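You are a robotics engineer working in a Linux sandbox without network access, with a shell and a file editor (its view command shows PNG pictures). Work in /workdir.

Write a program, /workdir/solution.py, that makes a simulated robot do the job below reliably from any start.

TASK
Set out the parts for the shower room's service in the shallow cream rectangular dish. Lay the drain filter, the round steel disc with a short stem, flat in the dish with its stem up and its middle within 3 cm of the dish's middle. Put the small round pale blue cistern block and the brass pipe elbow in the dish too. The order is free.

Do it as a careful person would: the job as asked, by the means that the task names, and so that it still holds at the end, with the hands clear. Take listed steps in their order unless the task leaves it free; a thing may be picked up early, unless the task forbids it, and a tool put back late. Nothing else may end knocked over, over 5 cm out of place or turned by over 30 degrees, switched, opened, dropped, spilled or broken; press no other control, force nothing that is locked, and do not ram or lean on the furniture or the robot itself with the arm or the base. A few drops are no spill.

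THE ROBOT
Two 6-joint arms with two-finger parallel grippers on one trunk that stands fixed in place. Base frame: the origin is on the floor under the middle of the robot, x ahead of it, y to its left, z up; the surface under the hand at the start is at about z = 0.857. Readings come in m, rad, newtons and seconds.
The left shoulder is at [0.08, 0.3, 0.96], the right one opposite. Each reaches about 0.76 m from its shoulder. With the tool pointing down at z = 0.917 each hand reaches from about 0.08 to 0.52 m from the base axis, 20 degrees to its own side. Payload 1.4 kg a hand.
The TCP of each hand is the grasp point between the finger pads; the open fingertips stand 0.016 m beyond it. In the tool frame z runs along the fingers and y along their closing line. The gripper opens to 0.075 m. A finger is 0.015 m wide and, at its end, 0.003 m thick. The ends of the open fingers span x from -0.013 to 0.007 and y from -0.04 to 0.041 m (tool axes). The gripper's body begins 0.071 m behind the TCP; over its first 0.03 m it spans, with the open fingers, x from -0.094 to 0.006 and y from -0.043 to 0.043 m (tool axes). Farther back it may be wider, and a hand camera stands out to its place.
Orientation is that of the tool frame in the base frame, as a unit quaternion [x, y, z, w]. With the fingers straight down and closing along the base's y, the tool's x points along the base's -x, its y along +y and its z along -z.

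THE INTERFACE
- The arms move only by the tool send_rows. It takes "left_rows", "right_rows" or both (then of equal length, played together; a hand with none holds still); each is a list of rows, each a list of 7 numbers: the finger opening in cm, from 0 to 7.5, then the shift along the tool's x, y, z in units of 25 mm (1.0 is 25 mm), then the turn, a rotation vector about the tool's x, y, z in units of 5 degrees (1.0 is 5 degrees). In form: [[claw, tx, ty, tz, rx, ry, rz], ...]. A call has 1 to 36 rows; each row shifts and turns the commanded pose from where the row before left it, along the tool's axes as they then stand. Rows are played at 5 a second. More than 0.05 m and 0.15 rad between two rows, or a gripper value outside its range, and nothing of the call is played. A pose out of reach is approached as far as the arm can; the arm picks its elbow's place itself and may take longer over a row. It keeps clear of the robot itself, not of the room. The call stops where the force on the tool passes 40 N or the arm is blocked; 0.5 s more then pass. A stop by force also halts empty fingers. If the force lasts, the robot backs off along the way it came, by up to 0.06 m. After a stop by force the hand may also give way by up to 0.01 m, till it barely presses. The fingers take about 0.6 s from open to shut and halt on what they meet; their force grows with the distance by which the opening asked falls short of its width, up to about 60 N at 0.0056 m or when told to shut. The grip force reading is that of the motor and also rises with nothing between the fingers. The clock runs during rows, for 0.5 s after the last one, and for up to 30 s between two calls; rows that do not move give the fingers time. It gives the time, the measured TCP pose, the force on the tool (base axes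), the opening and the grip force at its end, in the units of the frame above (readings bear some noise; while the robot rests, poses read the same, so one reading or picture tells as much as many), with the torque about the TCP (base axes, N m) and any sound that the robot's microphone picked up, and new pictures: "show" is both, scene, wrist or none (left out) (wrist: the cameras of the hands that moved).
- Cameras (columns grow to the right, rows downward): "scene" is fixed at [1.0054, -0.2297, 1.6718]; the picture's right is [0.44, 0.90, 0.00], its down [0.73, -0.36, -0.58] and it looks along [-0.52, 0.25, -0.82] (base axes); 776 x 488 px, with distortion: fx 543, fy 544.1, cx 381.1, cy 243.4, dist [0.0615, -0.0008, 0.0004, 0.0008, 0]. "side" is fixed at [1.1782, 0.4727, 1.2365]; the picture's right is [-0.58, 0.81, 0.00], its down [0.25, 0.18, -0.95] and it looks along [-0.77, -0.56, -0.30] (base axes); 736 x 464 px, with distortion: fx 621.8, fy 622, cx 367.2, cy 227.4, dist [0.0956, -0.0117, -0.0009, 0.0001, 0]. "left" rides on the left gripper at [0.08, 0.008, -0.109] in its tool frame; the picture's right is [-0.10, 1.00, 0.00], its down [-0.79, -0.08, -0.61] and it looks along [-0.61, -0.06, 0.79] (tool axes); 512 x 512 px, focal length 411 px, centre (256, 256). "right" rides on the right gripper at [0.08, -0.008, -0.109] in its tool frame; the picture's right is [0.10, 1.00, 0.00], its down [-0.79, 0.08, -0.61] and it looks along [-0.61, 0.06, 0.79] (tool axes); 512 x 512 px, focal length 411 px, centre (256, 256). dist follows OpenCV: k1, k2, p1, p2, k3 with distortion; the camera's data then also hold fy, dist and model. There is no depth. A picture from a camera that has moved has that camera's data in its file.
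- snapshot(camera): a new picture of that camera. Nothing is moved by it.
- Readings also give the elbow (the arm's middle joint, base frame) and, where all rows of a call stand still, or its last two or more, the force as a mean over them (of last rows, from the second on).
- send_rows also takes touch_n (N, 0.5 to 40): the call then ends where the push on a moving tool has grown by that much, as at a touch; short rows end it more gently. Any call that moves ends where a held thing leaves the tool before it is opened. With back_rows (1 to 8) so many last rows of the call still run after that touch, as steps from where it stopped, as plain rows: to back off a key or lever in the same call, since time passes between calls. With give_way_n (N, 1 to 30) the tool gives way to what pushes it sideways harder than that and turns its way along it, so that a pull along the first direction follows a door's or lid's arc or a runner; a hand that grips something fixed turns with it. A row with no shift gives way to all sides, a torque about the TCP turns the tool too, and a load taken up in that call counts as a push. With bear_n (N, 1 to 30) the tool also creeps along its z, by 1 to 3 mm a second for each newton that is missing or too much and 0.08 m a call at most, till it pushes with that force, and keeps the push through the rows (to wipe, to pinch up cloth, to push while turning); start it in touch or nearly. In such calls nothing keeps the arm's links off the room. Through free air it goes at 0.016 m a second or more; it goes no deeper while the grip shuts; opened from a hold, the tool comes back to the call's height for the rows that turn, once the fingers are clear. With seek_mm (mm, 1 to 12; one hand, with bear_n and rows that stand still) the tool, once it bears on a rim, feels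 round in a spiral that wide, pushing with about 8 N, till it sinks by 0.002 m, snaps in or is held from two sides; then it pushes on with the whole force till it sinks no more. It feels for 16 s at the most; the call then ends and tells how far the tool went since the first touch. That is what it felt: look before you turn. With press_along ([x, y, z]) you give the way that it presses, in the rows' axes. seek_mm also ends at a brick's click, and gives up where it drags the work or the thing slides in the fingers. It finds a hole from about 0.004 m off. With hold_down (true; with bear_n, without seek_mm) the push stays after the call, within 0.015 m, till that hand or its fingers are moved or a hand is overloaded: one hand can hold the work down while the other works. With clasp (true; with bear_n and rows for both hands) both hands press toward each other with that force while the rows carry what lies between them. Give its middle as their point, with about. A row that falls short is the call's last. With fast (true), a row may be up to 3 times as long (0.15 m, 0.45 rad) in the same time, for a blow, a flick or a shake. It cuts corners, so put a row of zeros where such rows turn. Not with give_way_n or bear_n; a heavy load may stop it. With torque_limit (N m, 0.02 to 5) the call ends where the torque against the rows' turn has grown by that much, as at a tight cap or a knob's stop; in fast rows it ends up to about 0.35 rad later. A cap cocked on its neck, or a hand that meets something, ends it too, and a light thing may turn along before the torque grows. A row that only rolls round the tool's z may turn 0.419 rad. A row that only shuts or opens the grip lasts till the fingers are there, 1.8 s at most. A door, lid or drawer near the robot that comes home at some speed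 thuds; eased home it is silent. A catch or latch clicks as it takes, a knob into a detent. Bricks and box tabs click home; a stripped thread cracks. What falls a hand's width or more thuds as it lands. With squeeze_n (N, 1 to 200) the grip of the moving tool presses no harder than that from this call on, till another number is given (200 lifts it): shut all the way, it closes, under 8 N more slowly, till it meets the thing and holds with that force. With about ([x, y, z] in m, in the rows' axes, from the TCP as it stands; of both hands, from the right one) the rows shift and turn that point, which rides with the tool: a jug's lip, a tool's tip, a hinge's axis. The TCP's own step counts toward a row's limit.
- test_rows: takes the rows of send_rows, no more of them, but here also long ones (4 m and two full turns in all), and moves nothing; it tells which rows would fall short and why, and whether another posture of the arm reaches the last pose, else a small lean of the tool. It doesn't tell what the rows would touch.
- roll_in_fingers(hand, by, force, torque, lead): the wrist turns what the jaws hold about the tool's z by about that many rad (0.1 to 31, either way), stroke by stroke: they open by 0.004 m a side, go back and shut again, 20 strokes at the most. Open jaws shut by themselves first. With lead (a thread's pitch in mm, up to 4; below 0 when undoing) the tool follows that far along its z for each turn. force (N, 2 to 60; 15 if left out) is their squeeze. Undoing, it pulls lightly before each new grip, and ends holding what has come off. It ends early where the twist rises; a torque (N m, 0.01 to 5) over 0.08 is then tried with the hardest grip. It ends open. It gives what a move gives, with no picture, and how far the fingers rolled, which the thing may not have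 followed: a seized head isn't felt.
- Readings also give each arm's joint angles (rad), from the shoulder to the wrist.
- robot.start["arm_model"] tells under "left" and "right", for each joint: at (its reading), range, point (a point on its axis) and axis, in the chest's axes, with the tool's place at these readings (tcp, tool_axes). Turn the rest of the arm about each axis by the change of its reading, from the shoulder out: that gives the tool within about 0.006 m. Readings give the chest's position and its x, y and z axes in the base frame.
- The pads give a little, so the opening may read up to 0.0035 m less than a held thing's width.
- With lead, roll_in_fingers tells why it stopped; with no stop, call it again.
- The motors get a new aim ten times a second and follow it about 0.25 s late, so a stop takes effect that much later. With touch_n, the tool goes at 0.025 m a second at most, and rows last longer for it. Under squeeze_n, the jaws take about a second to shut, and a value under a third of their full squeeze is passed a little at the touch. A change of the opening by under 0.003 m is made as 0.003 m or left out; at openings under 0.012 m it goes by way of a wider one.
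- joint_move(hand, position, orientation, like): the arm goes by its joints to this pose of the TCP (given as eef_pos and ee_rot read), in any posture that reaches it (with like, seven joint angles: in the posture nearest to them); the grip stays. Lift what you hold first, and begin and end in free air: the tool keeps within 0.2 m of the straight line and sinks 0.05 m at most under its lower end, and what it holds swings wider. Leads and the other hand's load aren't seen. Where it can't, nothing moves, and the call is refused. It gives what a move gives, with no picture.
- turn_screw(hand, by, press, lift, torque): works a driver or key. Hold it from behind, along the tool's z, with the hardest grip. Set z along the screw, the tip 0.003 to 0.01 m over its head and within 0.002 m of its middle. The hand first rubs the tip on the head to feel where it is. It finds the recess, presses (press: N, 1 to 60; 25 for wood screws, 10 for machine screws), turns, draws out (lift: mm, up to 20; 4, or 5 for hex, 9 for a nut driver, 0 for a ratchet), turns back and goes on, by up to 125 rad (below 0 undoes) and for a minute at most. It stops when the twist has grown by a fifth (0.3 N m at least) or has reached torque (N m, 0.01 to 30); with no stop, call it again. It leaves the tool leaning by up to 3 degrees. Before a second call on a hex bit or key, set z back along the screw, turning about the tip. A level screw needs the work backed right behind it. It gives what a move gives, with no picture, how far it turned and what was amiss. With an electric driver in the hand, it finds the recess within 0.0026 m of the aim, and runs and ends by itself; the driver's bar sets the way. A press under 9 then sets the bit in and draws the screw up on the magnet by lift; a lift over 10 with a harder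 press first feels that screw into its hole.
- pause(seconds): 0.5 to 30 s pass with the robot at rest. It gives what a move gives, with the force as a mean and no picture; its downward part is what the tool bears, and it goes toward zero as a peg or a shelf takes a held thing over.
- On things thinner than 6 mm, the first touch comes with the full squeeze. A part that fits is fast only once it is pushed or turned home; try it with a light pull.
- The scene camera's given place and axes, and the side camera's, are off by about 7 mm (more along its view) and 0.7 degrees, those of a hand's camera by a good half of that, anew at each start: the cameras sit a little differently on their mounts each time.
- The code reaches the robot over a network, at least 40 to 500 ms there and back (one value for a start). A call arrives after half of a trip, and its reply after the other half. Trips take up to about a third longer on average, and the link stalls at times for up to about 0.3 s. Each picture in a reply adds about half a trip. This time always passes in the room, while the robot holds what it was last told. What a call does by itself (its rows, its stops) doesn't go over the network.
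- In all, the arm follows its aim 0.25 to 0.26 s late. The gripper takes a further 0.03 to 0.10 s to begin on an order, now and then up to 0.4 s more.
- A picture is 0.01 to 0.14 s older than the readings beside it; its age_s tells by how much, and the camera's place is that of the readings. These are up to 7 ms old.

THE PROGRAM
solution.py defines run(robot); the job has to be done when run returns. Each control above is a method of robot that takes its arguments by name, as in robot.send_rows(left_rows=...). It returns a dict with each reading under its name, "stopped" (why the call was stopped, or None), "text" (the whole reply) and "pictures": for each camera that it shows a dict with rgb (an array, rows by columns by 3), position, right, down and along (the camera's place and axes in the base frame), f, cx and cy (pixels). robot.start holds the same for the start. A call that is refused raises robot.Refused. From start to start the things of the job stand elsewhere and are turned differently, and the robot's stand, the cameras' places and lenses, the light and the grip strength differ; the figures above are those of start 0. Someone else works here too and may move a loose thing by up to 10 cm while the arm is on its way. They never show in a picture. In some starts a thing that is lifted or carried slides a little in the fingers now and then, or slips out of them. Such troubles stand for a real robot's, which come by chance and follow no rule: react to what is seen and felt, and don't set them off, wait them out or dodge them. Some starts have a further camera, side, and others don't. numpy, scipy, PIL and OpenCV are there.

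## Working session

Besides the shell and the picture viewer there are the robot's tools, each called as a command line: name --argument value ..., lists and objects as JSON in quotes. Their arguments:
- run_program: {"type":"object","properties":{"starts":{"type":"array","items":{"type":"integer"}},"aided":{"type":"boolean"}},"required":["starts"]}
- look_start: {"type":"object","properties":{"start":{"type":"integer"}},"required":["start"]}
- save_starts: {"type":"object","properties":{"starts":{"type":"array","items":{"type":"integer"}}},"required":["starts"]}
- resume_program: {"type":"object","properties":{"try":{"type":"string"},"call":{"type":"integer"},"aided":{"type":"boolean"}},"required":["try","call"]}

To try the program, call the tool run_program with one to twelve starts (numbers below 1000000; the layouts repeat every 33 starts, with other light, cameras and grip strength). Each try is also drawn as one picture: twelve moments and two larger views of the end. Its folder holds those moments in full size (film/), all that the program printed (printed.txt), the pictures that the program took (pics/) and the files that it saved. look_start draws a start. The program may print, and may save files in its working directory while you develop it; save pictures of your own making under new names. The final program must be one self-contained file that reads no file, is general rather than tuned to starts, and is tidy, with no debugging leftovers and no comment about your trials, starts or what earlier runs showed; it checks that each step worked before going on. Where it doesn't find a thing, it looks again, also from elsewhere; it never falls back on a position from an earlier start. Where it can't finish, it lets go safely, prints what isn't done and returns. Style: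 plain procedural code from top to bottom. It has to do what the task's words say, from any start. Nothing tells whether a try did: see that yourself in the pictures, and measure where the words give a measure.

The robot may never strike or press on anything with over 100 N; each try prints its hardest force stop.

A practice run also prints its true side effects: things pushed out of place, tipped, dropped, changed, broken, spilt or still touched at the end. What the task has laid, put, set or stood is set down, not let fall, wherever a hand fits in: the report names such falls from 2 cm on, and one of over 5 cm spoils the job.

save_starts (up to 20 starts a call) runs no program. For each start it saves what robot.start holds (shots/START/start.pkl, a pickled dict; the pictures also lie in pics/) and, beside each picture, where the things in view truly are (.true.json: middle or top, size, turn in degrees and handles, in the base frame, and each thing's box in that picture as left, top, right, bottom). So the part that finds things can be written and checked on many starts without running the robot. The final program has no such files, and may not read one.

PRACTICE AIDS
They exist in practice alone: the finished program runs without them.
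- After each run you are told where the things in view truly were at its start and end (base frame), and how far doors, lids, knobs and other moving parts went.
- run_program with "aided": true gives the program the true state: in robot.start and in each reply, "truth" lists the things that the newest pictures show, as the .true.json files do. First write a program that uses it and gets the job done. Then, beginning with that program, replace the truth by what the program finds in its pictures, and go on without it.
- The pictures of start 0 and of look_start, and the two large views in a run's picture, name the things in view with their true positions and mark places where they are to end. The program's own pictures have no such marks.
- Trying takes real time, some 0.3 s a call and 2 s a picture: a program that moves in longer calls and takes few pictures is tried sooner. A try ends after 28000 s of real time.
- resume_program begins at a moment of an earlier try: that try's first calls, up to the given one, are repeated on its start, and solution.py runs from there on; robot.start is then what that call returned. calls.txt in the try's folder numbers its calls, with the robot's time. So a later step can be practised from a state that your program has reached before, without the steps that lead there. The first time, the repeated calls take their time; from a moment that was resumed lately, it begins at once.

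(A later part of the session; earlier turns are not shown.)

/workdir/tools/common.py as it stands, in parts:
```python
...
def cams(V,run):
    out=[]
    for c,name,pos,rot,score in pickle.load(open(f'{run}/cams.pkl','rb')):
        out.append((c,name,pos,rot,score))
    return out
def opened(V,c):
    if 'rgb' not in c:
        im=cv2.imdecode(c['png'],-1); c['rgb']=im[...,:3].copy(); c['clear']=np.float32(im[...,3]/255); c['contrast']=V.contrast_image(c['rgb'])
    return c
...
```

```bash
cd /workdir && cat src/d_plan.py src/e_job.py
```

```text
from c_arm import *  #DEV


# ---------------------------------------------------------------- planning

def shortfall(margin, ample, least):
    """A cost: 0 for an ample margin, 3 at the least one, and steeply more below that."""
    return 3 * (np.maximum(ample - margin, 0) / (ample - least)) ** 2 + 2000 * np.maximum(least - margin, 0)


def on_map(chart, points):
    cells = np.clip(((points[..., :2] - GRID_LOW) / CELL).astype(int), 0, np.array(chart.shape) - 1)
    return chart[cells[..., 0], cells[..., 1]]


def free_room(job, points, name):
    """The distance of points from the dish's rim and from all things but the named part; negative inside."""
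    things = job["things"]
    prisms = [(np.abs(dish_distance(things["dish"], points) + DISH_WALL) - DISH_WALL, HEIGHT["dish"]),
              (np.maximum(on_map(job["clutter"], points), -5 * dish_distance(things["dish"], points)), CLUTTER_HEIGHT)]
    for other in set(things) - {"dish", name}:
        away = np.linalg.norm(points[..., :2] - things[other][0][:2], axis=-1)
        floor = floor_at(things["dish"], things[other][0]) - job["table"]
        tiers = ((0.037, 0.004), (0.022, 0.01), (0.007, 0.03)) if other == "filter" else ((RADIUS[other], HEIGHT[other]),)
        prisms += [(away - radius, floor + height) for radius, height in tiers]
    gaps = np.array([(beside, points[..., 2] - job["table"] - top) for beside, top in prisms])
    return np.min(np.linalg.norm(np.maximum(gaps, 0), axis=1) + np.minimum(gaps.max(axis=1), 0), axis=0)


def pose_cost(job, hand, name, pos, rot, opening, sunk=0.0):
    """The cost of tool poses for their reach and for their nearness to things. sunk is a known height error."""
    def placed(points):
        return pos[:, None] + points @ rot.transpose(0, 2, 1) + sunk * UP

    body = placed(body_points(job, hand))
    fingers = placed(finger_points(opening))
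    return (shortfall(reach_to_spare(job, hand, pos, rot), 0.02, 0.002)
            + shortfall(body[..., 2].min(axis=1) - job["table"], 0.018, 0.005)
            + shortfall(free_room(job, body, name).min(axis=1), 0.02, 0.005)
            + shortfall(free_room(job, fingers, name).min(axis=1), 0.014, 0.0))


def grips_on(hand, name, pos, rot):
    """Ways to grip a part: rows of the hand's azimuth, the grip's middle (x, y), its width and a cost."""
    outward = heading(pos - SHOULDER[hand])
    if name == "elbow":
        grips = [(heading(rot @ level(np.radians(angle + 90))), *(pos + rot @ [x, y, 0])[:2], width, cost)
                 for angle, x, y, width, cost in ELBOW_GRIPS]
    elif name == "block" and abs(rot[2, 2]) < 0.7:
        grips = [(heading(rot[:, 2]) + angle + skew, *pos[:2], 0.036, abs(skew))
                 for angle in (0, np.pi / 2) for skew in (-0.3, 0, 0.3)]
    else:
        middle, width = (pos + 0.022 * rot[:, 2], 0.012) if name == "filter" else (pos, 0.034)
        grips = [(outward + angle, *middle[:2], width, 0) for angle in np.radians(np.arange(-64, 65, 8))]
    grips = np.array(grips)
    grips[:, 0] = outward + wrapped(2 * (grips[:, 0] - outward)) / 2
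    grips[:, 4] += 0.8 * (grips[:, 0] - outward) ** 2
    return grips


def plan_grasp(job, hand, name):
    """The best grasp of a part by one hand: its cost, the tool's pose and the opening to come in with."""
    pos, rot = job["things"][name]
    grips = grips_on(hand, name, pos, rot)
    index, tilt, higher, shallower, slack = combinations(
        np.arange(len(grips)), np.radians([10, 20, 28, 34, 40, 44, 47, 50, 52, 54, 56, 58]),
        [0, 0.003, 0.006] if name == "block" else [0], [0, 0.003, 0.006], [0.034, 0.016])
    azimuth, x, y, width, cost = grips[index].T
    floor = pos[2] - underside(name, rot)
    tip = pos[2] + (0.022 * rot[2, 2] - 0.009 if name == "filter" else -0.006) + higher
    axes = leaning(azimuth, tilt)
    places = np.c_[x, y, tip - axes[:, 2] @ [0.007, 0, 0.016]] - (0.004 + shallower)[:, None] * level(azimuth)
    opening = np.minimum(width + slack, WIDE_OPEN)
    cost = cost + pose_cost(job, hand, name, places, axes, opening, floor_at(job["things"]["dish"], pos) - floor)
    cost += 2 * (tilt - 0.7) ** 2 + (higher / 0.007) ** 2 + (shallower / 0.005) ** 2 + 0.5 * (slack < 0.03)
    best = np.argmin(cost)
    LOG(job, " grasp", hand, name, "cost", cost[best].round(1), "az", np.degrees(wrapped(azimuth[best] - heading(pos - SHOULDER[hand]))).round(), "tilt", np.degrees(tilt[best]).round(), "hi", higher[best], "sh", shallower[best], "open", opening[best].round(3), "grip", index[best], "spare", reach_to_spare(job, hand, places[best], axes[best]).round(3))  #DEV
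    return cost[best], places[best], axes[best], opening[best]


def spots_in_dish(job, name):
    """Places for a part on the dish's floor, and their costs."""
    centre, axes = job["things"]["dish"]
    if name == "filter":
        x, y = combinations(*[np.arange(-0.015, 0.016, 0.005)] * 2)
    else:
        x, y = combinations(np.arange(-0.09, 0.091, 0.006), np.arange(-0.045, 0.046, 0.009))
    spots = centre + np.c_[x, y] @ axes.T[:2] + DISH_FLOOR * UP
    cost = shortfall(free_room(job, spots, name) - RADIUS[name], 0.016, 0.002)
    cost += (name == "filter") * (x * x + y * y) / 0.008 ** 2
    keep = np.argsort(cost)[:90]
    return spots[keep], cost[keep]


def spots_on_counter(job, name):
    """Places on the bare counter where the hand nearest to the dish can take a part over, and their costs."""
    pos, dish = job["things"][name][0], job["things"]["dish"]
    taker = min(SHOULDER, key=lambda hand: np.linalg.norm(dish[0] - SHOULDER[hand]))
    share, beyond = combinations(np.arange(-0.3, 1.6, 0.05), np.arange(0, 0.15, 0.015))
    spots = pos + np.outer(share, dish[0] - pos) + np.outer(beyond, unit(dish[0] * [1, 1, 0]))
    spots[:, 2] = job["table"]
    room = np.min([free_room(job, spots, name), on_map(job["bare"], spots), dish_distance(dish, spots)], axis=0)
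    cost = shortfall(room - RADIUS[name], 0.035, 0.01)
    cost += 40 * np.maximum(np.linalg.norm((spots - SHOULDER[taker])[:, :2], axis=1) - 0.62, 0)
    keep = np.argsort(cost)[:150]
    return spots[keep], cost[keep]


def held_pose(job, name, pos, rot):
    """A part's pose in the axes of a tool that grips it at the given pose."""
    return (job["things"][name][0] - pos) @ rot, rot.T @ job["things"][name][1]


def plan_release(job, hand, name, grasp_rot, held, width, spots, spot_cost):
    """The best way to set a held part down on one of the spots: its cost and the tool's pose."""
    held_pos, held_rot = held
    index, swing, nod = combinations(np.arange(len(spots)), np.radians([-45, -30, -20, -10, 0, 10, 20, 30, 45]),
                                     np.radians(np.arange(-15, 16, 3)))
    axes = leaning(heading(spots[index] - SHOULDER[hand]) + swing, np.arccos(-grasp_rot[2, 2]) + nod)
    places = spots[index] + np.outer(underside(name, axes @ held_rot), UP) - axes @ held_pos
    cost = spot_cost[index] + pose_cost(job, hand, name, places, axes, np.full(len(index), width + 0.012))
    cost += 0.8 * swing ** 2 + (nod / 0.2) ** 2
    best = np.argmin(cost)
    LOG(job, " release", hand, name, "cost", cost[best].round(1), "spot", ((spots[index[best]] - job["things"]["dish"][0]) @ job["things"]["dish"][1]).round(3), "swing", np.degrees(swing[best]).round(), "nod", np.degrees(nod[best]).round(), "spare", reach_to_spare(job, hand, places[best], axes[best]).round(3))  #DEV
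    return cost[best], places[best], axes[best]
from d_plan import *  #DEV


# ---------------------------------------------------------------- keeping track of the things

def survey_view(job, attempt):
    """A picture of the counter; later attempts look from other places."""
    cameras = [camera for camera in ("scene", "side") if camera in job["robot"].start["pictures"]]
    if attempt < 4:
        for hand in SHOULDER:
            park(job, hand, (0, 0.6, -0.6, 0)[attempt])
        return fixed_view(job, cameras[-1 if attempt == 3 else 0])
    hand = list(SHOULDER)[attempt % 2]
    azimuth = job[hand]["home"] + (0, 0.55, -0.55)[(attempt - 4) // 2]
    cam = view_from_above(job, hand, np.r_[(SHOULDER[hand] + 0.56 * level(azimuth))[:2], job["table"]], 0.45)
    park(job, hand)
    return cam


def survey(job, wanted):
    """Find the dish and the parts that aren't known to lie in it. True if it and the wanted part are found."""
    found = {}
    for attempt in range(10):
        cam = survey_view(job, attempt)
        dish = find_dish(cam, job["table"], 0.0005 if job["things"] or found else 0.01)
        if dish and not found:
            found = {"dish": dish, **{name: job["things"][name] for name in job["in_dish"]}}
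            job["table"], overview = dish[0][2], cam
        elif dish and np.linalg.norm(found["dish"][0] - dish[0]) < 0.1:
            cam["pos"] += found["dish"][0] - dish[0]
        for name in PARTS:
            if found and name not in found:
                pose = find_part(cam, name, found["dish"])
                if pose:
                    found[name] = pose
                    SHOW(cam, name, *pose, cam["score"])  #DEV
        if wanted in found:
            job["things"] = found
            job["clutter"], job["bare"] = map_counter(overview, found)
            return True
    return False


def inspect_dish(job, hand, expected):
    """Look at the dish closely: line the arm up with it and see which expected parts lie properly in it."""
    things, arm = job["things"], job[hand]
    centre, axes = things["dish"]
    cam = view_from_above(job, hand, centre, 0.35)
    seen = find_rim(cam, centre, axes)
    if not seen:
        return False
    pos, rot = tool_pose(job, hand)
    upright = turn(np.cross(seen[1][:, 2], UP))
    cam["pos"], cam["rot"] = centre + upright @ (cam["pos"] - seen[0]), upright @ cam["rot"]
    arm["shift"] = arm["shift"] + centre + upright @ (pos - seen[0]) - pos
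    arm["twist"] = arm["twist"] @ rot.T @ upright @ rot
    things["dish"] = centre, upright @ seen[1]
    LOG(job, " dish", hand, "shift", (arm["shift"] * 1000).round(1), "twist", np.degrees(turn_between(np.eye(3), arm["twist"])).round(1))  #DEV
    poses = {name: find_in_dish(cam, name, things["dish"]) for name in expected}
    job["in_dish"] = {name for name in expected if poses[name]}
    things.update({name: poses[name] for name in job["in_dish"]})
    job["done"] = {name for name in job["in_dish"] if lies_properly(name, poses[name], things["dish"])}
    return True


def find_in_dish(cam, name, dish):
    """A part's pose in the dish, in a hand camera's picture, or None."""
    x, y = combinations([-0.08, -0.027, 0.027, 0.08], [-0.03, 0.03])
    places = dish[0] + np.c_[x, y] @ dish[1].T[:2] + (DISH_FLOOR + underside(name, np.eye(3))) * UP
    _, pos, rot = max((search(cam, name, place, resting_turns(name), 0.035) for place in places), key=lambda fit: fit[0])
    pos = onto_height(cam, pos, dish[0][2] + DISH_FLOOR + underside(name, rot))
    return find_near(cam, name, pos, [rot], 0.01, 0.1 if name == "filter" else 0.01)


def lies_properly(name, pose, dish):
    pos, rot = pose
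    LOG(None, " lies", name, ((pos - dish[0]) @ dish[1] * 1000).round(1), "above", round(1000 * (pos[2] - underside(name, rot) - floor_at(dish, pos)), 1), "tilt", np.degrees(np.arccos(rot[2, 2])).round(1))  #DEV
    if name == "filter":
        return np.linalg.norm((pos - dish[0])[:2]) < 0.023 and rot[2, 2] > np.cos(0.1)
    return dish_distance(dish, pos) < -0.018


# ---------------------------------------------------------------- handling the parts

def look_at_part(job, hand, name):
    """Find a part again from close above. False if it isn't where it was."""
    pos = job["things"][name][0]
    pose = find_near(view_from_above(job, hand, pos, 0.25), name, pos, resting_turns(name), 0.04)
    if pose:
        job["things"][name] = pose
    return bool(pose)


def follow_part(job, hand, name):
    """Take the part's pose anew from where the hand stands. False if it is gone or has moved."""
    pos, rot = job["things"][name]
    pose = find_near(hand_view(job, hand), name, pos, yawed([-8, 0, 8], rot), 0.015)
    LOG(job, " follow", name, pose and ((pose[0] - pos) * 1000).round(1))  #DEV
    if not pose or np.linalg.norm(pose[0] - pos) > 0.02:
        return False
    job["things"][name] = pose
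    return True


def pick_up(job, hand, name):
    """Grip a part that the hand has just looked at. True if it is held."""
    _, pos, rot, opening = plan_grasp(job, hand, name)
    offset = pos - job["things"][name][0]
    if not (move_exactly(job, hand, pos + 0.04 * UP - 0.02 * level(heading(rot[:, 2])), rot, 0.1, 0.01)
            and follow_part(job, hand, name)):
        return False
    job[hand]["opening"] = opening
    pos = job["things"][name][0] + offset
    for above, within in ((0.028, 0.005), (0.01, 0.005), (0, 0.003)):
        if not move_exactly(job, hand, pos + above * UP, rot, 0.04, within):
            return False
    follow_part(job, hand, name)  #DEV
    if np.linalg.norm(tool_pose(job, hand)[0] - pos) > 0.008:
        return False
    set_fingers(job, hand, 0.0, squeeze_n=GRIP_FORCE)
    LOG(job, " closed", job["now"][hand + "_opening"], job["now"][hand + "_grip_force"])  #DEV
    return holding(job, hand)


def holding(job, hand):
    return job["now"][hand + "_opening"] > 0.005 and not job["now"]["stopped"]


def let_go(job, hand):
    """Open the fingers a little and lift them clear."""
    if job[hand]["opening"] == 0:
        set_fingers(job, hand, job["now"][hand + "_opening"] + 0.014)
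    rise(job, hand, 0.09)


def set_down(job, hand, pos, rot):
    """Lower a held part to the tool pose given, and on until the surface bears it."""
    if not move(job, hand, pos + 0.003 * UP, rot, 0.04):
        return
    for _ in range(6):
        before, (aim, axes) = tool_pose(job, hand)[0], job[hand]["aim"]
        sent = send(job, hand, [(aim - 0.002 * UP, axes), (aim - 0.004 * UP, axes)])
        LOG(job, "   down", ((tool_pose(job, hand)[0] - pos) * 1000).round(1), job["now"][hand + "_contact_force"])  #DEV
        if not sent or before[2] - tool_pose(job, hand)[0][2] < 0.0016:
            break


def dish_has_moved(job):
    """See by the fixed camera whether the dish was moved; if so, note where it and its contents are now."""
    cam, things = fixed_view(job), job["things"]
    centre, axes = things["dish"]
    score, pos, rot = search(cam, "dish", centre, yawed(np.arange(-45, 46, 3), axes), 0.11, (0.95, 1, 1.05))
    pos, rot = refine(cam, "dish", onto_height(cam, pos, centre[2]), rot, [0.02, 0.02, 1e-4], [1e-5, 1e-5, 0.1], (3, 2))
    LOG(job, " dishcheck", ((pos - centre) * 1000).round(), round(score, 2), round(search(cam, "dish", centre, yawed([-2, 0, 2], axes), 0.01)[0], 2))  #DEV
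    if score < 0.12 + max(0.25, search(cam, "dish", centre, yawed(np.arange(-4, 5), axes), 0.01)[0]):
        return False
    for name in job["in_dish"] | {"dish"}:
        things[name] = pos + rot @ axes.T @ (things[name][0] - centre), rot @ axes.T @ things[name][1]
    return True


def carry(job, hand, name):
    """Carry the gripped part low over the counter and set it down: in the dish, or else for the other hand."""
    start, axes = tool_pose(job, hand)
    held, width = held_pose(job, name, start, axes), job["now"][hand + "_opening"]
    if not (move_exactly(job, hand, start + CARRY_HEIGHT * UP, axes, 0.05, 0.005) and holding(job, hand)):
        return
    for _ in range(3):
        cost, pos, rot = plan_release(job, hand, name, axes, held, width, *spots_in_dish(job, name))
        if cost > TOO_COSTLY:
            _, pos, rot = plan_release(job, hand, name, axes, held, width, *spots_on_counter(job, name))
        if not (move_exactly(job, hand, pos + CARRY_HEIGHT * UP, rot, 0.08, 0.005) and holding(job, hand)):
            return
        if not dish_has_moved(job):
            break
    set_down(job, hand, pos, rot)


def choose_hand(job, name):
    """The hand that can best take a part and, if it can, also bring it into the dish."""
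    costs = {}
    for hand in SHOULDER:
        cost, pos, rot, opening = plan_grasp(job, hand, name)
        held = held_pose(job, name, pos, rot)
        release = plan_release(job, hand, name, rot, held, opening - 0.03, *spots_in_dish(job, name))
        costs[hand] = cost + min(release[0], TOO_COSTLY)
    return min(costs, key=costs.get)


def fetch(job, name):
    """One attempt to bring a part into the dish, or nearer to a hand that can."""
    hand = choose_hand(job, name)
    LOG(job, "fetch", name, hand)  #DEV
    if not (inspect_dish(job, hand, job["in_dish"]) and look_at_part(job, hand, name)):
        return
    cost, pos, rot, opening = plan_grasp(job, hand, name)
    if cost > TOO_COSTLY:
        return
    if pick_up(job, hand, name):
        carry(job, hand, name)
    let_go(job, hand)
    inspect_dish(job, hand, job["in_dish"] | {name})


def new_job(robot):
    job = {"robot": robot, "now": robot.start, "table": TABLE_GUESS, "things": {}, "in_dish": set(), "done": set()}
    BEGIN(job, globals())  #DEV
    for hand in SHOULDER:
        pos, rot = read_pose(job, hand)
        cam = camera_of(robot.start["pictures"][hand])
        job[hand] = {"aim": (pos, rot), "opening": WIDE_OPEN, "bias": np.zeros(3),
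                     "shift": np.zeros(3), "twist": np.eye(3), "home": heading(pos - SHOULDER[hand]),
                     "camera_box": ((cam["pos"] - pos) @ rot, rot.T @ cam["rot"]), "mounts": []}
        measure_mount(job, hand, cam)
    return job


def run(robot):
    job = new_job(robot)
    attempts = dict.fromkeys(PARTS, 0)
    while True:
        waiting = [name for name in PARTS if name not in job["done"] and attempts[name] < MOST_ATTEMPTS]
        if not waiting:
            break
        name = min(waiting, key=lambda part: attempts[part] // 3)
        attempts[name] += 1
        if survey(job, name):
            fetch(job, name)
    for hand in SHOULDER:
        park(job, hand)
    for name in PARTS:
        if name not in job["done"]:
            print("Not done: the", name, "isn't properly in the dish.")
    END(job)  #DEV
```

```bash
cd /workdir && cat tools/dev.py tools/build.py tools/common.py && python3 tools/build.py && wc -l solution.py
```

```text
import numpy as np, cv2, pickle, types
import common as _c
_S={'job':None,'tiles':[],'cams':[],'truth':{}}
__all__=['LOG','SHOW','NOTE','BEGIN','END']
class _P:
    def __init__(s,r): s._r=r
    def __getattr__(s,k):
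        v=getattr(s._r,k)
        if k not in('snapshot','send_rows'): return v
        def f(**a):
            r=v(**a)
            if k=='snapshot' and r.get('truth'): _S['truth'].update(_c.T_of(r))
            return r
        return f
import atexit
def _dump(): pickle.dump(_S['moves'],open('moves.pkl','wb')); pickle.dump(_S['cams'],open('cams.pkl','wb'))
def BEGIN(job,g): atexit.register(_dump); job['robot']=_P(job['robot']); _S.update(moves=[],job=job,V=types.SimpleNamespace(**g),tiles=[],cams=[],truth={}); open('log.txt','w').close(); NOTE(job)
def LOG(job,*a):
    job=_S['job']
    if job is None: print(*a); return
    with open('log.txt','a') as f: print(round(job['now']['clock']),*a,file=f)
def NOTE(job):
    r=job['now']
    if 'left' in job: _S['moves'].append(({h:(job[h]['aim'],job[h]['opening']) for h in('left','right')},{k:v for k,v in r.items() if k not in('pictures','truth')}))
    if r.get('stopped') or 'out of reach' in r.get('text',''): LOG(job,'STOP',r['stopped'],r['text'][:200].replace('\n',' '))
    if r.get('sound') or r.get('sounds'): LOG(job,'SOUND',r.get('sound'),r.get('sounds'))
def SHOW(cam,name,pos,rot,score):
    if _S['job'] is None: _S['last']=(pos,rot,score); return
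    V=_S['V']; k=len(_S['tiles'])
    t=_c.tile(V,cam,name,pos,rot,'',size=160,zoom=1.2 if name=='dish' else 1.8)
    if cam['rot'][2,1]>0: t=t[::-1,::-1].copy()
    l=f"{k} t{_S['job']['now']['clock']:.0f} {name} {score:.2f}"
    cv2.putText(t,l,(2,11),0,0.4,(255,255,255),3); cv2.putText(t,l,(2,11),0,0.4,(160,0,0),1)
    _S['tiles'].append(t); LOG(None,'  see',k,name,np.round(pos,3),round(float(score),2))
    c={q:cam[q] for q in ('pos','rot','focal','centre','dist','size')}; c['png']=cv2.imencode('.png',np.dstack([cam['rgb'],np.uint8(cam['clear']*255)]))[1]
    c['truth']=dict(_S['truth']); c['t']=_S['job']['now']['clock']; c['table']=_S['job']['table']
    _S['cams'].append((c,name,pos,rot,score))
    cv2.imwrite('tiles.png',_c.mont(_S['tiles'],10))
def END(job):
    pickle.dump(_S['moves'],open('moves.pkl','wb'))
    if _S['truth']:
        job['robot'].snapshot(camera='scene'); T=_S['truth']; D=T['dish']; out=[]; ok=True
        for n in('filter','elbow','block'):
            q=(np.array(T[n]['centre'])-D['centre'])@_c.Rz(D['yaw']); h=T[n]['foot_top_z'][0]-D['foot_top_z'][0]
            ok&=bool(h<.008 and (np.hypot(*q[:2])<.03 and T[n]['tilt']<5 if n=='filter' else abs(q[0])<.105 and abs(q[1])<.06))
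            out.append(f"{n} {q[0]*1000:.0f},{q[1]*1000:.0f} h{h*1000:.0f} tilt{T[n]['tilt']}")
        LOG(job,'TRUTH','OK' if ok else 'FAIL',' | '.join(out))
    pickle.dump(_S['cams'],open('cams.pkl','wb')); LOG(job,'END',job['done'])
import sys,glob,re
final='final' in sys.argv
out=''
for f in sorted(glob.glob('/workdir/src/[a-e]_*.py')):
    for l in open(f):
        if re.match(r'from [a-e]_\w+ import',l): continue
        if l.startswith('from dev import'): l='import sys; sys.path.insert(0,"/workdir/tools"); '+l
        if final and l.rstrip().endswith('#DEV'): continue
        out+=l
for a in sys.argv[1:]:
    if a.endswith('.py'): out+='\n\n'+open(a).read()
open('/workdir/solution.py','w').write(out)
compile(out,'solution.py','exec'); print(len(out.splitlines()),'lines')
import json,pickle,glob,numpy as np,cv2,os
NAMES={'drain hair trap':'filter','cream welcome tray':'dish','cistern block':'block','brass elbow':'elbow'}
def starts(): return sorted(int(p.split('/')[-1]) for p in glob.glob('/workdir/shots/*'))
def load(s):
    d=pickle.load(open(f'/workdir/shots/{s}/start.pkl','rb'))
    t=json.load(open(f'/workdir/shots/{s}/pics/000_scene.true.json'))['things']
    T={NAMES[x['name']]:x for x in t if x['name'] in NAMES and 'centre' in x}
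    return d,T,t
def proj(p,X):
    X=np.atleast_2d(X)-p['position']
    z=X@p['along']; x=X@p['right']/z; y=X@p['down']/z
    if 'dist' in p:
        k1,k2,p1,p2,k3=p['dist']; r=x*x+y*y; g=1+k1*r+k2*r*r+k3*r**3
        x,y=x*g+2*p1*x*y+p2*(r+2*x*x), y*g+p1*(r+2*y*y)+2*p2*x*y
    return np.stack([p['f']*x+p['cx'],p.get('fy',p['f'])*y+p['cy']],-1)
def mont(ims,cols):
    ims=list(ims)
    while len(ims)%cols: ims.append(np.zeros_like(ims[0]))
    return np.vstack([np.hstack(ims[i:i+cols]) for i in range(0,len(ims),cols)])
def things(r):
    t=r['truth']; t=t['things'] if isinstance(t,dict) else t
    return t
def T_of(r): return {NAMES[x['name']]:x for x in things(r) if x['name'] in NAMES and 'centre' in x}
def foot(x): return np.r_[x['centre'][:2],x['foot_top_z'][0]+(0.001 if 'elbow' in x['name'] else 0)]
def Rz(deg):
    a=np.radians(deg); return np.array([[np.cos(a),-np.sin(a),0],[np.sin(a),np.cos(a),0],[0,0,1]])
def tile(V,cam,name,pos,rot,txt='',size=200,zoom=1.5,draw=True):
    mid=pos+rot[:,2]*0.01*(name in('dish','filter')); u=V.project(cam,mid); w=zoom*max(V.RADIUS[name],.022)*cam['focal'][0]/np.linalg.norm(mid-cam['pos']); k=2*w/size
    im=cv2.warpAffine(cam['rgb'][...,::-1].copy(),np.array([[k,0,u[0]-w],[0,k,u[1]-w]]),(size,size),flags=cv2.WARP_INVERSE_MAP|cv2.INTER_CUBIC)
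    if draw:
      for q in V.outline_in(cam,name,pos,rot)[1]:
        x,y=np.round((q-u+w)/k).astype(int)
        if 0<=x<size and 0<=y<size: im[y,x]=(0,0,255)
    for i,l in enumerate(txt.split('\n')):
        cv2.putText(im,l,(2,11+12*i),0,0.38,(255,255,255),3); cv2.putText(im,l,(2,11+12*i),0,0.38,(160,0,0),1)
    return im
def cams(V,run):
    out=[]
    for c,name,pos,rot,score in pickle.load(open(f'{run}/cams.pkl','rb')):
        out.append((c,name,pos,rot,score))
    return out
def opened(V,c):
    if 'rgb' not in c:
        im=cv2.imdecode(c['png'],-1); c['rgb']=im[...,:3].copy(); c['clear']=np.float32(im[...,3]/255); c['contrast']=V.contrast_image(c['rgb'])
    return c
def pic(V,path):
    d=json.load(open(path+'.json')); d['rgb']=cv2.imread(path+'.png')[...,::-1]; return V.camera_of(d)
1110 lines
1110 solution.py
```

run_program --starts '[2,7,11]' --aided true

```text
start 2: the program ran to its end; ended at 153 s after 90 calls; force stops 0; side effects: none; picture: runs/008_start2/film.png
truly, at the start (base frame, m): drain hair trap middle [0.701, 0.282, 0.876], turned 70.0 degrees; cream welcome tray top [0.66, -0.001, 0.866], turned 75.0 degrees; cistern block middle [0.751, -0.198, 0.873], turned -14.0 degrees; cream welcome tray middle [0.66, -0.001, 0.871], turned 75.0 degrees; brass elbow middle [0.597, -0.23, 0.872], turned -147.0 degrees; rechargeable cell middle [0.806, -0.343, 0.872], turned -96.0 degrees; rechargeable cell middle [0.803, -0.375, 0.872], turned -97.0 degrees; rechargeable cell middle [0.8, -0.412, 0.872], turned -98.0 degrees; sewing things drawer middle [0.64, -0.604, 0.686], slid to 0.0 (shut 0.0, open 0.304); spare soaps drawer middle [0.687, -0.024, 0.686], slid to 0.0 (shut 0.0, open 0.304)
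truly, at the end (base frame, m): drain hair trap middle [0.652, -0.012, 0.88], turned 46.0 degrees; cream welcome tray top [0.66, -0.001, 0.866], turned 75.0 degrees; cistern block middle [0.614, -0.063, 0.877], turned 21.0 degrees; cream welcome tray middle [0.66, -0.001, 0.871], turned 75.0 degrees; brass elbow middle [0.669, -0.067, 0.876], turned -138.0 degrees
truly, parts that move: sewing things drawer slides from 0 (shut) to 304 (open) mm: 0 at the start, 0 to 0 on the way, 0 at the end; spare soaps drawer slides from 0 (shut) to 304 (open) mm: 0 at the start, 0 to 0 on the way, 0 at the end; cell test key slides from 0 (shut) to 3 (open) mm: -0 at the start, -0 to -0 on the way, -0 at the end; door keys drawer slides from 0 (shut) to 304 (open) mm: 0 at the start, 0 to 0 on the way, 0 at the end

start 7: the program ran to its end; ended at 333 s after 160 calls; force stops 0; side effects: none; picture: runs/008_start7/film.png
truly, at the start (base frame, m): drain hair trap middle [0.52, 0.302, 0.882], turned -94.0 degrees; cream welcome tray top [0.653, 0.014, 0.871], turned 160.0 degrees; cistern block middle [0.764, -0.199, 0.879], turned -176.0 degrees; cream welcome tray middle [0.653, 0.014, 0.877], turned 160.0 degrees; brass elbow middle [0.622, -0.179, 0.878], turned 140.0 degrees; spare cells drawer middle [0.603, 0.708, 0.691], slid to 0.0 (shut 0.0, open 0.304); sewing things drawer middle [0.715, -0.451, 0.691], slid to 0.0 (shut 0.0, open 0.304); alarm test key middle [0.534, 0.886, 0.903], slid to -0.0 (shut 0.0, open 0.003); smoke alarm middle [0.547, 0.901, 0.884], turned -94.0 degrees; torch switch middle [0.653, -0.648, 0.911], slid to -0.0 (shut 0.0, open 0.003); wind-up torch middle [0.683, -0.634, 0.889], turned -64.0 degrees; rechargeable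 cell middle [0.839, -0.233, 0.878], turned -88.0 degrees; rechargeable cell middle [0.835, -0.196, 0.878], turned -86.0 degrees
truly, at the end (base frame, m): drain hair trap middle [0.657, 0.011, 0.886], turned -115.0 degrees; cream welcome tray top [0.653, 0.014, 0.871], turned 160.0 degrees; cistern block middle [0.606, 0.067, 0.883], turned -145.0 degrees; cream welcome tray middle [0.653, 0.014, 0.877], turned 160.0 degrees; brass elbow middle [0.579, 0.007, 0.882], turned 149.0 degrees
truly, parts that move: spare cells drawer slides from 0 (shut) to 304 (open) mm: 0 at the start, 0 to 0 on the way, 0 at the end; sewing things drawer slides from 0 (shut) to 304 (open) mm: 0 at the start, 0 to 0 on the way, 0 at the end; alarm test key slides from 0 (shut) to 3 (open) mm: -0 at the start, -0 to -0 on the way, -0 at the end; torch switch slides from 0 (shut) to 3 (open) mm: -0 at the start, -0 to -0 on the way, -0 at the end; spare soaps drawer slides from 0 (shut) to 304 (open) mm: 0 at the start, 0 to 0 on the way, 0 at the end; cell test key slides from 0 (shut) to 3 (open) mm: -0 at the start, -0 to -0 on the way, -0 at the end
Not done: the filter isn't properly in the dish.

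start 11: the program ran to its end; ended at 150 s after 78 calls; force stops 0; side effects: none; picture: runs/008_start11/film.png
truly, at the start (base frame, m): drain hair trap middle [0.102, 0.677, 0.874], turned -71.0 degrees; cream welcome tray top [0.352, 0.495, 0.864], turned 66.0 degrees; cistern block middle [0.583, 0.465, 0.871], turned -139.0 degrees; cream welcome tray middle [0.352, 0.495, 0.869], turned 66.0 degrees; brass elbow middle [0.612, 0.359, 0.87], turned 91.0 degrees; rechargeable cell middle [0.701, 0.443, 0.87], turned -42.0 degrees; rechargeable cell middle [0.725, 0.422, 0.87], turned -42.0 degrees; card stand middle [0.499, 0.651, 0.87], turned 140.0 degrees; cell tester middle [0.656, 0.558, 0.872], turned -51.0 degrees; rechargeable cell middle [0.753, 0.398, 0.87], turned -44.0 degrees; cell test key middle [0.677, 0.554, 0.888], slid to -0.0 (shut 0.0, open 0.003); cell tray middle [0.75, 0.452, 0.868], turned -40.0 degrees; plain soap round middle [0.375, 0.705, 0.868], turned 140.0 degrees; rechargeable cell middle [0.748, 0.505, 0.87], turned -36.0 degrees; rechargeable cell middle [0.776, 0.481, 0.87], turned -38.0 degrees; rechargeable cell middle [0.802, 0.459, 0.87], turned -44.0 degrees
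truly, at the end (base frame, m): drain hair trap middle [0.353, 0.497, 0.878], turned -123.0 degrees; cream welcome tray top [0.352, 0.495, 0.864], turned 66.0 degrees; cistern block middle [0.366, 0.57, 0.875], turned -114.0 degrees; cream welcome tray middle [0.352, 0.495, 0.869], turned 66.0 degrees; brass elbow middle [0.306, 0.437, 0.874], turned 136.0 degrees; card stand middle [0.499, 0.651, 0.87], turned 140.0 degrees; rechargeable cell middle [0.701, 0.443, 0.87], turned -42.0 degrees; rechargeable cell middle [0.725, 0.422, 0.87], turned -42.0 degrees; cell tester middle [0.656, 0.558, 0.872], turned -51.0 degrees; plain soap round middle [0.375, 0.705, 0.868], turned 140.0 degrees; cell test key middle [0.677, 0.554, 0.888], slid to -0.0 (shut 0.0, open 0.003); rechargeable cell middle [0.753, 0.398, 0.87], turned -44.0 degrees
truly, parts that move: cell test key slides from 0 (shut) to 3 (open) mm: -0 at the start, -0 to -0 on the way, -0 at the end; spare soaps drawer slides from 0 (shut) to 304 (open) mm: 0 at the start, 0 to 0 on the way, 0 at the end
```

```bash
cd /workdir && grep -v -e "  move" -e " grasp" -e " release" runs/008_start7/log.txt | cut -c1-150
```

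```text
7   see 0 filter [0.527 0.295 0.864] 0.81
7   see 1 elbow [ 0.63  -0.19   0.875] 0.44
7   see 2 block [ 0.776 -0.211  0.876] 0.75
7 fetch filter left
24   see 3 dish [0.65  0.008 0.872] 0.6
24  dish left shift [ 13.3 -10.4  -5.8] twist [-1.7  0.7  1.2]
27   see 4 filter [0.533 0.293 0.863] 0.85
30   see 5 filter [0.538 0.299 0.846] 0.08
30  follow filter None
33   see 6 dish [0.664 0.003 0.865] 0.65
33  dish left shift [ 13.6 -10.1  -5.9] twist [-1.5  0.9  1.1]
33   see 7 filter [ 0.723 -0.044  0.896] 0.4
39   see 8 filter [0.594 0.282 0.864] 0.8
39   see 9 elbow [ 0.63  -0.19   0.875] 0.43
39   see 10 block [ 0.776 -0.211  0.876] 0.75
39 fetch filter left
55   see 11 dish [0.664 0.002 0.864] 0.67
55  dish left shift [13.3 -9.7 -5.7] twist [-1.6  0.8  1.1]
58   see 12 filter [0.599 0.282 0.863] 0.86
61   see 13 filter [0.599 0.283 0.864] 0.75
61  follow filter [0.  1.7 1.1]
65   see 14 filter [0.599 0.283 0.863] 0.69
65  follow filter [-0.6 -0.7 -0.9]
68  closed 0.0108 26.8
75  dishcheck [ 0.  0. -0.] 0.61 0.61
78    down [ 0.9  0.3 -0. ] [8.1, -4.2, 0.9]
83   see 15 dish [0.664 0.003 0.866] 0.61
83  dish left shift [13.8 -9.7 -6.6] twist [-1.6  1.   1.1]
83   see 16 filter [ 0.665 -0.     0.866] 0.72
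83  lies filter [-2.2  2.7  2.1] above -2.6 tilt 0.2
89   see 17 elbow [ 0.63  -0.19   0.875] 0.44
89   see 18 block [ 0.776 -0.211  0.876] 0.75
89 fetch elbow right
98   see 19 dish [0.652 0.018 0.873] 0.65
98  dish right shift [ 12.5 -10.5  -5.6] twist [ 1.2  1.  -0.9]
98   see 20 filter [ 0.661 -0.     0.87 ] 0.49
98  lies filter [1.8 3.8 5.4] above 0.2 tilt 1.1
101   see 21 elbow [ 0.631 -0.193  0.877] 0.48
106   see 22 elbow [ 0.635 -0.192  0.873] 0.65
106  follow elbow [ 4.5  1.  -3.3]
111   see 23 elbow [ 0.634 -0.186  0.873] 0.63
111  follow elbow [-1.1  5.6 -0.6]
114  closed 0.0437 26.7
120  dishcheck [-5.  2.  0.] 0.72 0.72
123    down [ 0.4  0.1 -0.6] [8.7, 3.8, 2.5]
128   see 24 dish [0.663 0.004 0.865] 0.63
128  dish right shift [ 13.1 -11.6  -6.4] twist [ 1.4  0.9 -0.9]
128   see 25 elbow [ 0.587 -0.006  0.88 ] 0.7
128   see 26 filter [0.583 0.002 0.871] 0.39
128  lies elbow [69.4 33.9 15.2] above 0.4 tilt 0.2
134   see 27 filter [0.661 0.004 0.869] 0.5
134   see 28 block [ 0.776 -0.211  0.876] 0.75
134 fetch filter left
148   see 29 dish [0.664 0.003 0.863] 0.66
148  dish left shift [13.5 -9.7 -5.7] twist [-1.6  0.9  1.2]
148   see 30 elbow [ 0.591 -0.008  0.876] 0.64
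148  lies elbow [64.8 35.3 11.7] above -3.2 tilt 0.1
152   see 31 filter [0.665 0.002 0.868] 0.74
154   see 32 filter [0.666 0.007 0.869] 0.73
154  follow filter [0.8 4.8 1. ]
164   see 33 filter [0.665 0.006 0.869] 0.65
164  follow filter [-0.3 -0.2  0.1]
166  closed 0.0108 27.8
169 STOP stopped in row 6 (left hand): the held thing left the tool; the commanded pose is now the measured one clock: 168.8 left_eef_pos: [0.6504, 0.
173   see 34 dish [0.664 0.003 0.865] 0.62
173  dish left shift [13.7 -9.9 -6.7] twist [-1.6  0.9  1.1]
173   see 35 elbow [ 0.59  -0.007  0.877] 0.63
173   see 36 filter [ 0.663 -0.001  0.866] 0.71
173  lies elbow [65.4 35.  12.2] above -2.6 tilt 0.2
173  lies filter [-0.5  4.4  2. ] above -2.7 tilt 0.3
181   see 37 block [ 0.776 -0.211  0.876] 0.75
181 fetch block right
194   see 38 dish [0.664 0.003 0.864] 0.72
194  dish right shift [ 12.8 -11.3  -5.6] twist [ 1.3  1.  -0.9]
194   see 39 elbow [ 0.587 -0.005  0.879] 0.72
194   see 40 filter [0.581 0.001 0.873] 0.4
194  lies elbow [69.1 33.6 14.8] above 0.0 tilt 0.2
200   see 41 block [ 0.775 -0.214  0.877] 0.66
202   see 42 block [ 0.777 -0.214  0.879] 0.54
202  follow block [1.3 0.1 1.9]
212   see 43 block [ 0.78  -0.213  0.88 ] 0.59
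212  follow block [3.4 1.  0.4]
216  closed 0.0329 27.1
218 STOP stopped in row 6 (right hand): the held thing left the tool; the commanded pose is now the measured one clock: 218.4 left_eef_pos: [0.2528, 0
224   see 44 dish [0.664 0.003 0.866] 0.65
224  dish right shift [ 13.4 -11.1  -6.5] twist [ 1.3  1.1 -0.9]
224   see 45 elbow [ 0.588 -0.006  0.879] 0.69
224   see 46 block [ 0.574 -0.005  0.886] 0.47
224  lies elbow [68.9 33.6 14.9] above 0.1 tilt 0.2
224  lies block [81.7 37.8 21.7] above 5.2 tilt 0.1
229   see 47 filter [0.658 0.003 0.869] 0.53
229 fetch filter left
242   see 48 dish [0.664 0.003 0.863] 0.67
242  dish left shift [13.6 -9.3 -5.5] twist [-1.6  0.8  1.1]
242   see 49 elbow [ 0.59  -0.007  0.876] 0.67
242   see 50 block [0.56  0.017 0.904] 0.46
242  lies elbow [65.6 35.  12. ] above -2.8 tilt 0.2
247   see 51 filter [0.662 0.001 0.868] 0.74
248   see 52 filter [0.663 0.006 0.869] 0.73
248  follow filter [1.1 5.2 0.5]
255   see 53 filter [0.664 0.006 0.87 ] 0.59
255  follow filter [0.8 0.1 0.7]
258  closed 0.0108 26.6
261  dishcheck [-5.  2.  0.] 0.64 0.64
264    down [0.8 0.2 0. ] [6.9, -3.6, 0.7]
269   see 54 dish [0.665 0.006 0.866] 0.62
269  dish left shift [ 12.5 -11.9  -6.6] twist [-1.5  0.9  1.1]
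269   see 55 elbow [ 0.591 -0.008  0.876] 0.66
269   see 56 filter [ 0.669 -0.002  0.867] 0.72
269  lies elbow [64.1 35.5 11.4] above -3.4 tilt 0.1
269  lies filter [-6.7  2.8  2.5] above -2.2 tilt 0.4
276   see 57 block [ 0.755 -0.225  0.877] 0.71
276 fetch block right
290   see 58 dish [0.664 0.003 0.864] 0.69
290  dish right shift [ 13.  -11.5  -6. ] twist [ 1.3  1.1 -0.9]
290   see 59 elbow [ 0.587 -0.006  0.88 ] 0.7
290   see 60 filter [ 0.66  -0.005  0.874] 0.5
290  lies elbow [69.3 34.  15.1] above 0.3 tilt 0.2
290  lies filter [1.  8.4 9.3] above 2.6 tilt 3.4
296   see 61 block [ 0.755 -0.228  0.877] 0.77
298   see 62 block [ 0.755 -0.228  0.877] 0.73
298  follow block [ 0.5 -0.4  0.5]
306   see 63 block [ 0.757 -0.227  0.877] 0.62
306  follow block [1.5 0.7 0.2]
309  closed 0.0329 25.8
317  dishcheck [-4.  2.  0.] 0.67 0.67
320    down [ 1.5 -0.6  0.5] [5.1, 2.5, 1.7]
321    down [ 2.4 -0.2 -0.3] [0.6, -0.5, 1.4]
326   see 64 dish [ 0.665 -0.001  0.864] 0.66
326  dish right shift [11.3 -7.6 -6.1] twist [ 1.4  1.  -1. ]
326   see 65 elbow [ 0.587 -0.005  0.88 ] 0.69
326   see 66 block [0.617 0.056 0.881] 0.76
326   see 67 filter [0.579 0.001 0.877] 0.4
326  lies elbow [69.3 34.  15.3] above 0.5 tilt 0.2
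326  lies block [ 62.5 -33.8  16.1] above -0.4 tilt 0.1
332 TRUTH OK filter -5,1 h4 tilt0 | elbow 67,32 h2 tilt0 | block 62,-34 h4 tilt0
332 END {'elbow', 'block'}
```

View /workdir/runs/008_start7/tiles.png

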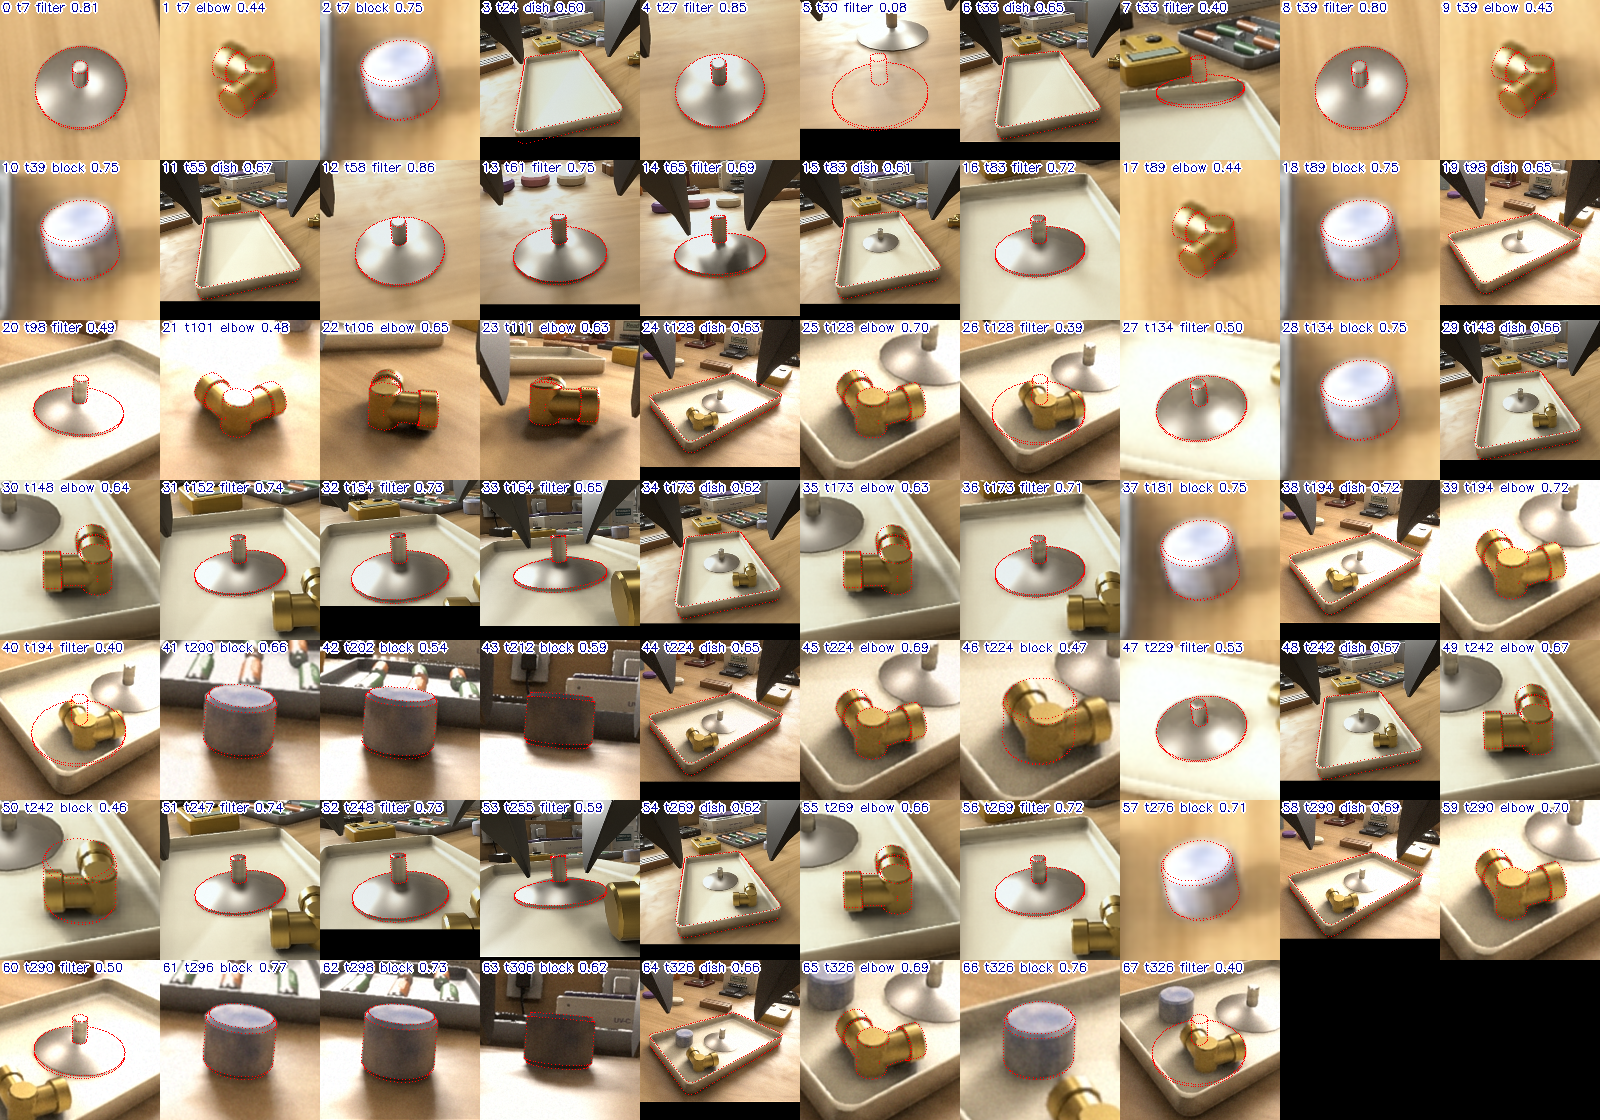

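```bash
cd /workdir && export OMP_NUM_THREADS=1 OPENBLAS_NUM_THREADS=1 && cat > /tmp/v.py <<'E'
import sys; sys.path[:0]=['src','tools']
import e_job as V, common as C, cv2, numpy as np
cs=C.cams(V,'runs/008_start7')
ims=[]
for k in (26,67):
    c=C.opened(V,cs[k][0]); im=c['rgb'][...,::-1]
    ims.append(cv2.resize(im[200:480,80:430],None,fx=2,fy=2,interpolation=cv2.INTER_CUBIC))
cv2.imwrite('view/a.png',np.hstack(ims))
E
python3 /tmp/v.py; for s in 2 11; do grep -e lies -e TRUTH -e STOP -e fetch -e dishcheck -e follow runs/008_start$s/log.txt; done
```

```text
6 fetch filter left
20  follow filter [ 1.   7.1 -0.4]
24  follow filter [-2.6  1.   0.8]
33  dishcheck [-0. -0.  0.] 0.82 0.69
42  lies filter [-13.    6.2   4.7] above -0.7 tilt 1.5
46 fetch elbow right
56  lies filter [-15.1   6.7   6. ] above 0.7 tilt 1.2
63  follow elbow [ 1.4 -3.2 -0.7]
68  follow elbow [-1.7 -2.4  3.6]
80  dishcheck [-0.  0.  0.] 0.79 0.66
89  lies elbow [-62.1 -28.1  14.1] above -0.7 tilt 0.1
89  lies filter [-13.8   5.3   4.5] above -0.6 tilt 0.9
95 fetch block right
102  lies elbow [-61.  -31.2  11.9] above -3.0 tilt 0.1
102  lies filter [-14.6   6.3   5.2] above 0.0 tilt 1.2
110  follow block [-2.3 -8.   0.5]
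124  follow block [0.7 2.3 1.8]
136  dishcheck [-0.  0.  0.] 0.83 0.7
146  lies filter [-14.3   5.9   4.8] above -0.1 tilt 0.7
146  lies elbow [-61.1 -31.1  12.6] above -2.3 tilt 0.1
146  lies block [-71.2  27.4  15.4] above -1.1 tilt 0.1
153 TRUTH OK filter -13,5 h4 tilt0 | elbow -61,-26 h3 tilt0 | block -72,28 h4 tilt0
6 fetch filter left
22  follow filter [ 0.2  1.3 -3.7]
27  follow filter [ 0.9 -0.  -0.8]
37  dishcheck [-0. -0. -0.] 0.72 0.72
49  lies filter [ 3.8 -0.8  2.8] above -2.2 tilt 0.8
52 fetch elbow left
62  lies filter [ 3.8 -0.7  2.8] above -2.2 tilt 0.8
70  follow elbow [-0.3  3.   0.1]
75  follow elbow [-0.3 -1.  -0.4]
86  dishcheck [-0. -0. -0.] 0.75 0.75
96  lies elbow [-72.4  19.6  14.2] above -0.6 tilt 0.1
96  lies filter [ 4.2 -1.1  2.2] above -2.8 tilt 0.8
101 fetch block left
108  lies elbow [-72.3  19.5  14.1] above -0.7 tilt 0.1
108  lies filter [ 4.2 -1.1  2.3] above -2.7 tilt 0.7
117  follow block [ 0.2  3.1 -0.8]
122  follow block [-0.5  0.8 -0.9]
132  dishcheck [-1.  0. -0.] 0.66 0.66
144  lies elbow [-72.1  19.4  13.8] above -1.0 tilt 0.1
144  lies filter [ 3.7 -0.6  2.9] above -2.3 tilt 1.0
144  lies block [74.  18.2 15.8] above -0.7 tilt 0.0
149 TRUTH OK filter 2,-0 h4 tilt0 | elbow -72,18 h3 tilt0 | block 74,18 h4 tilt0
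```

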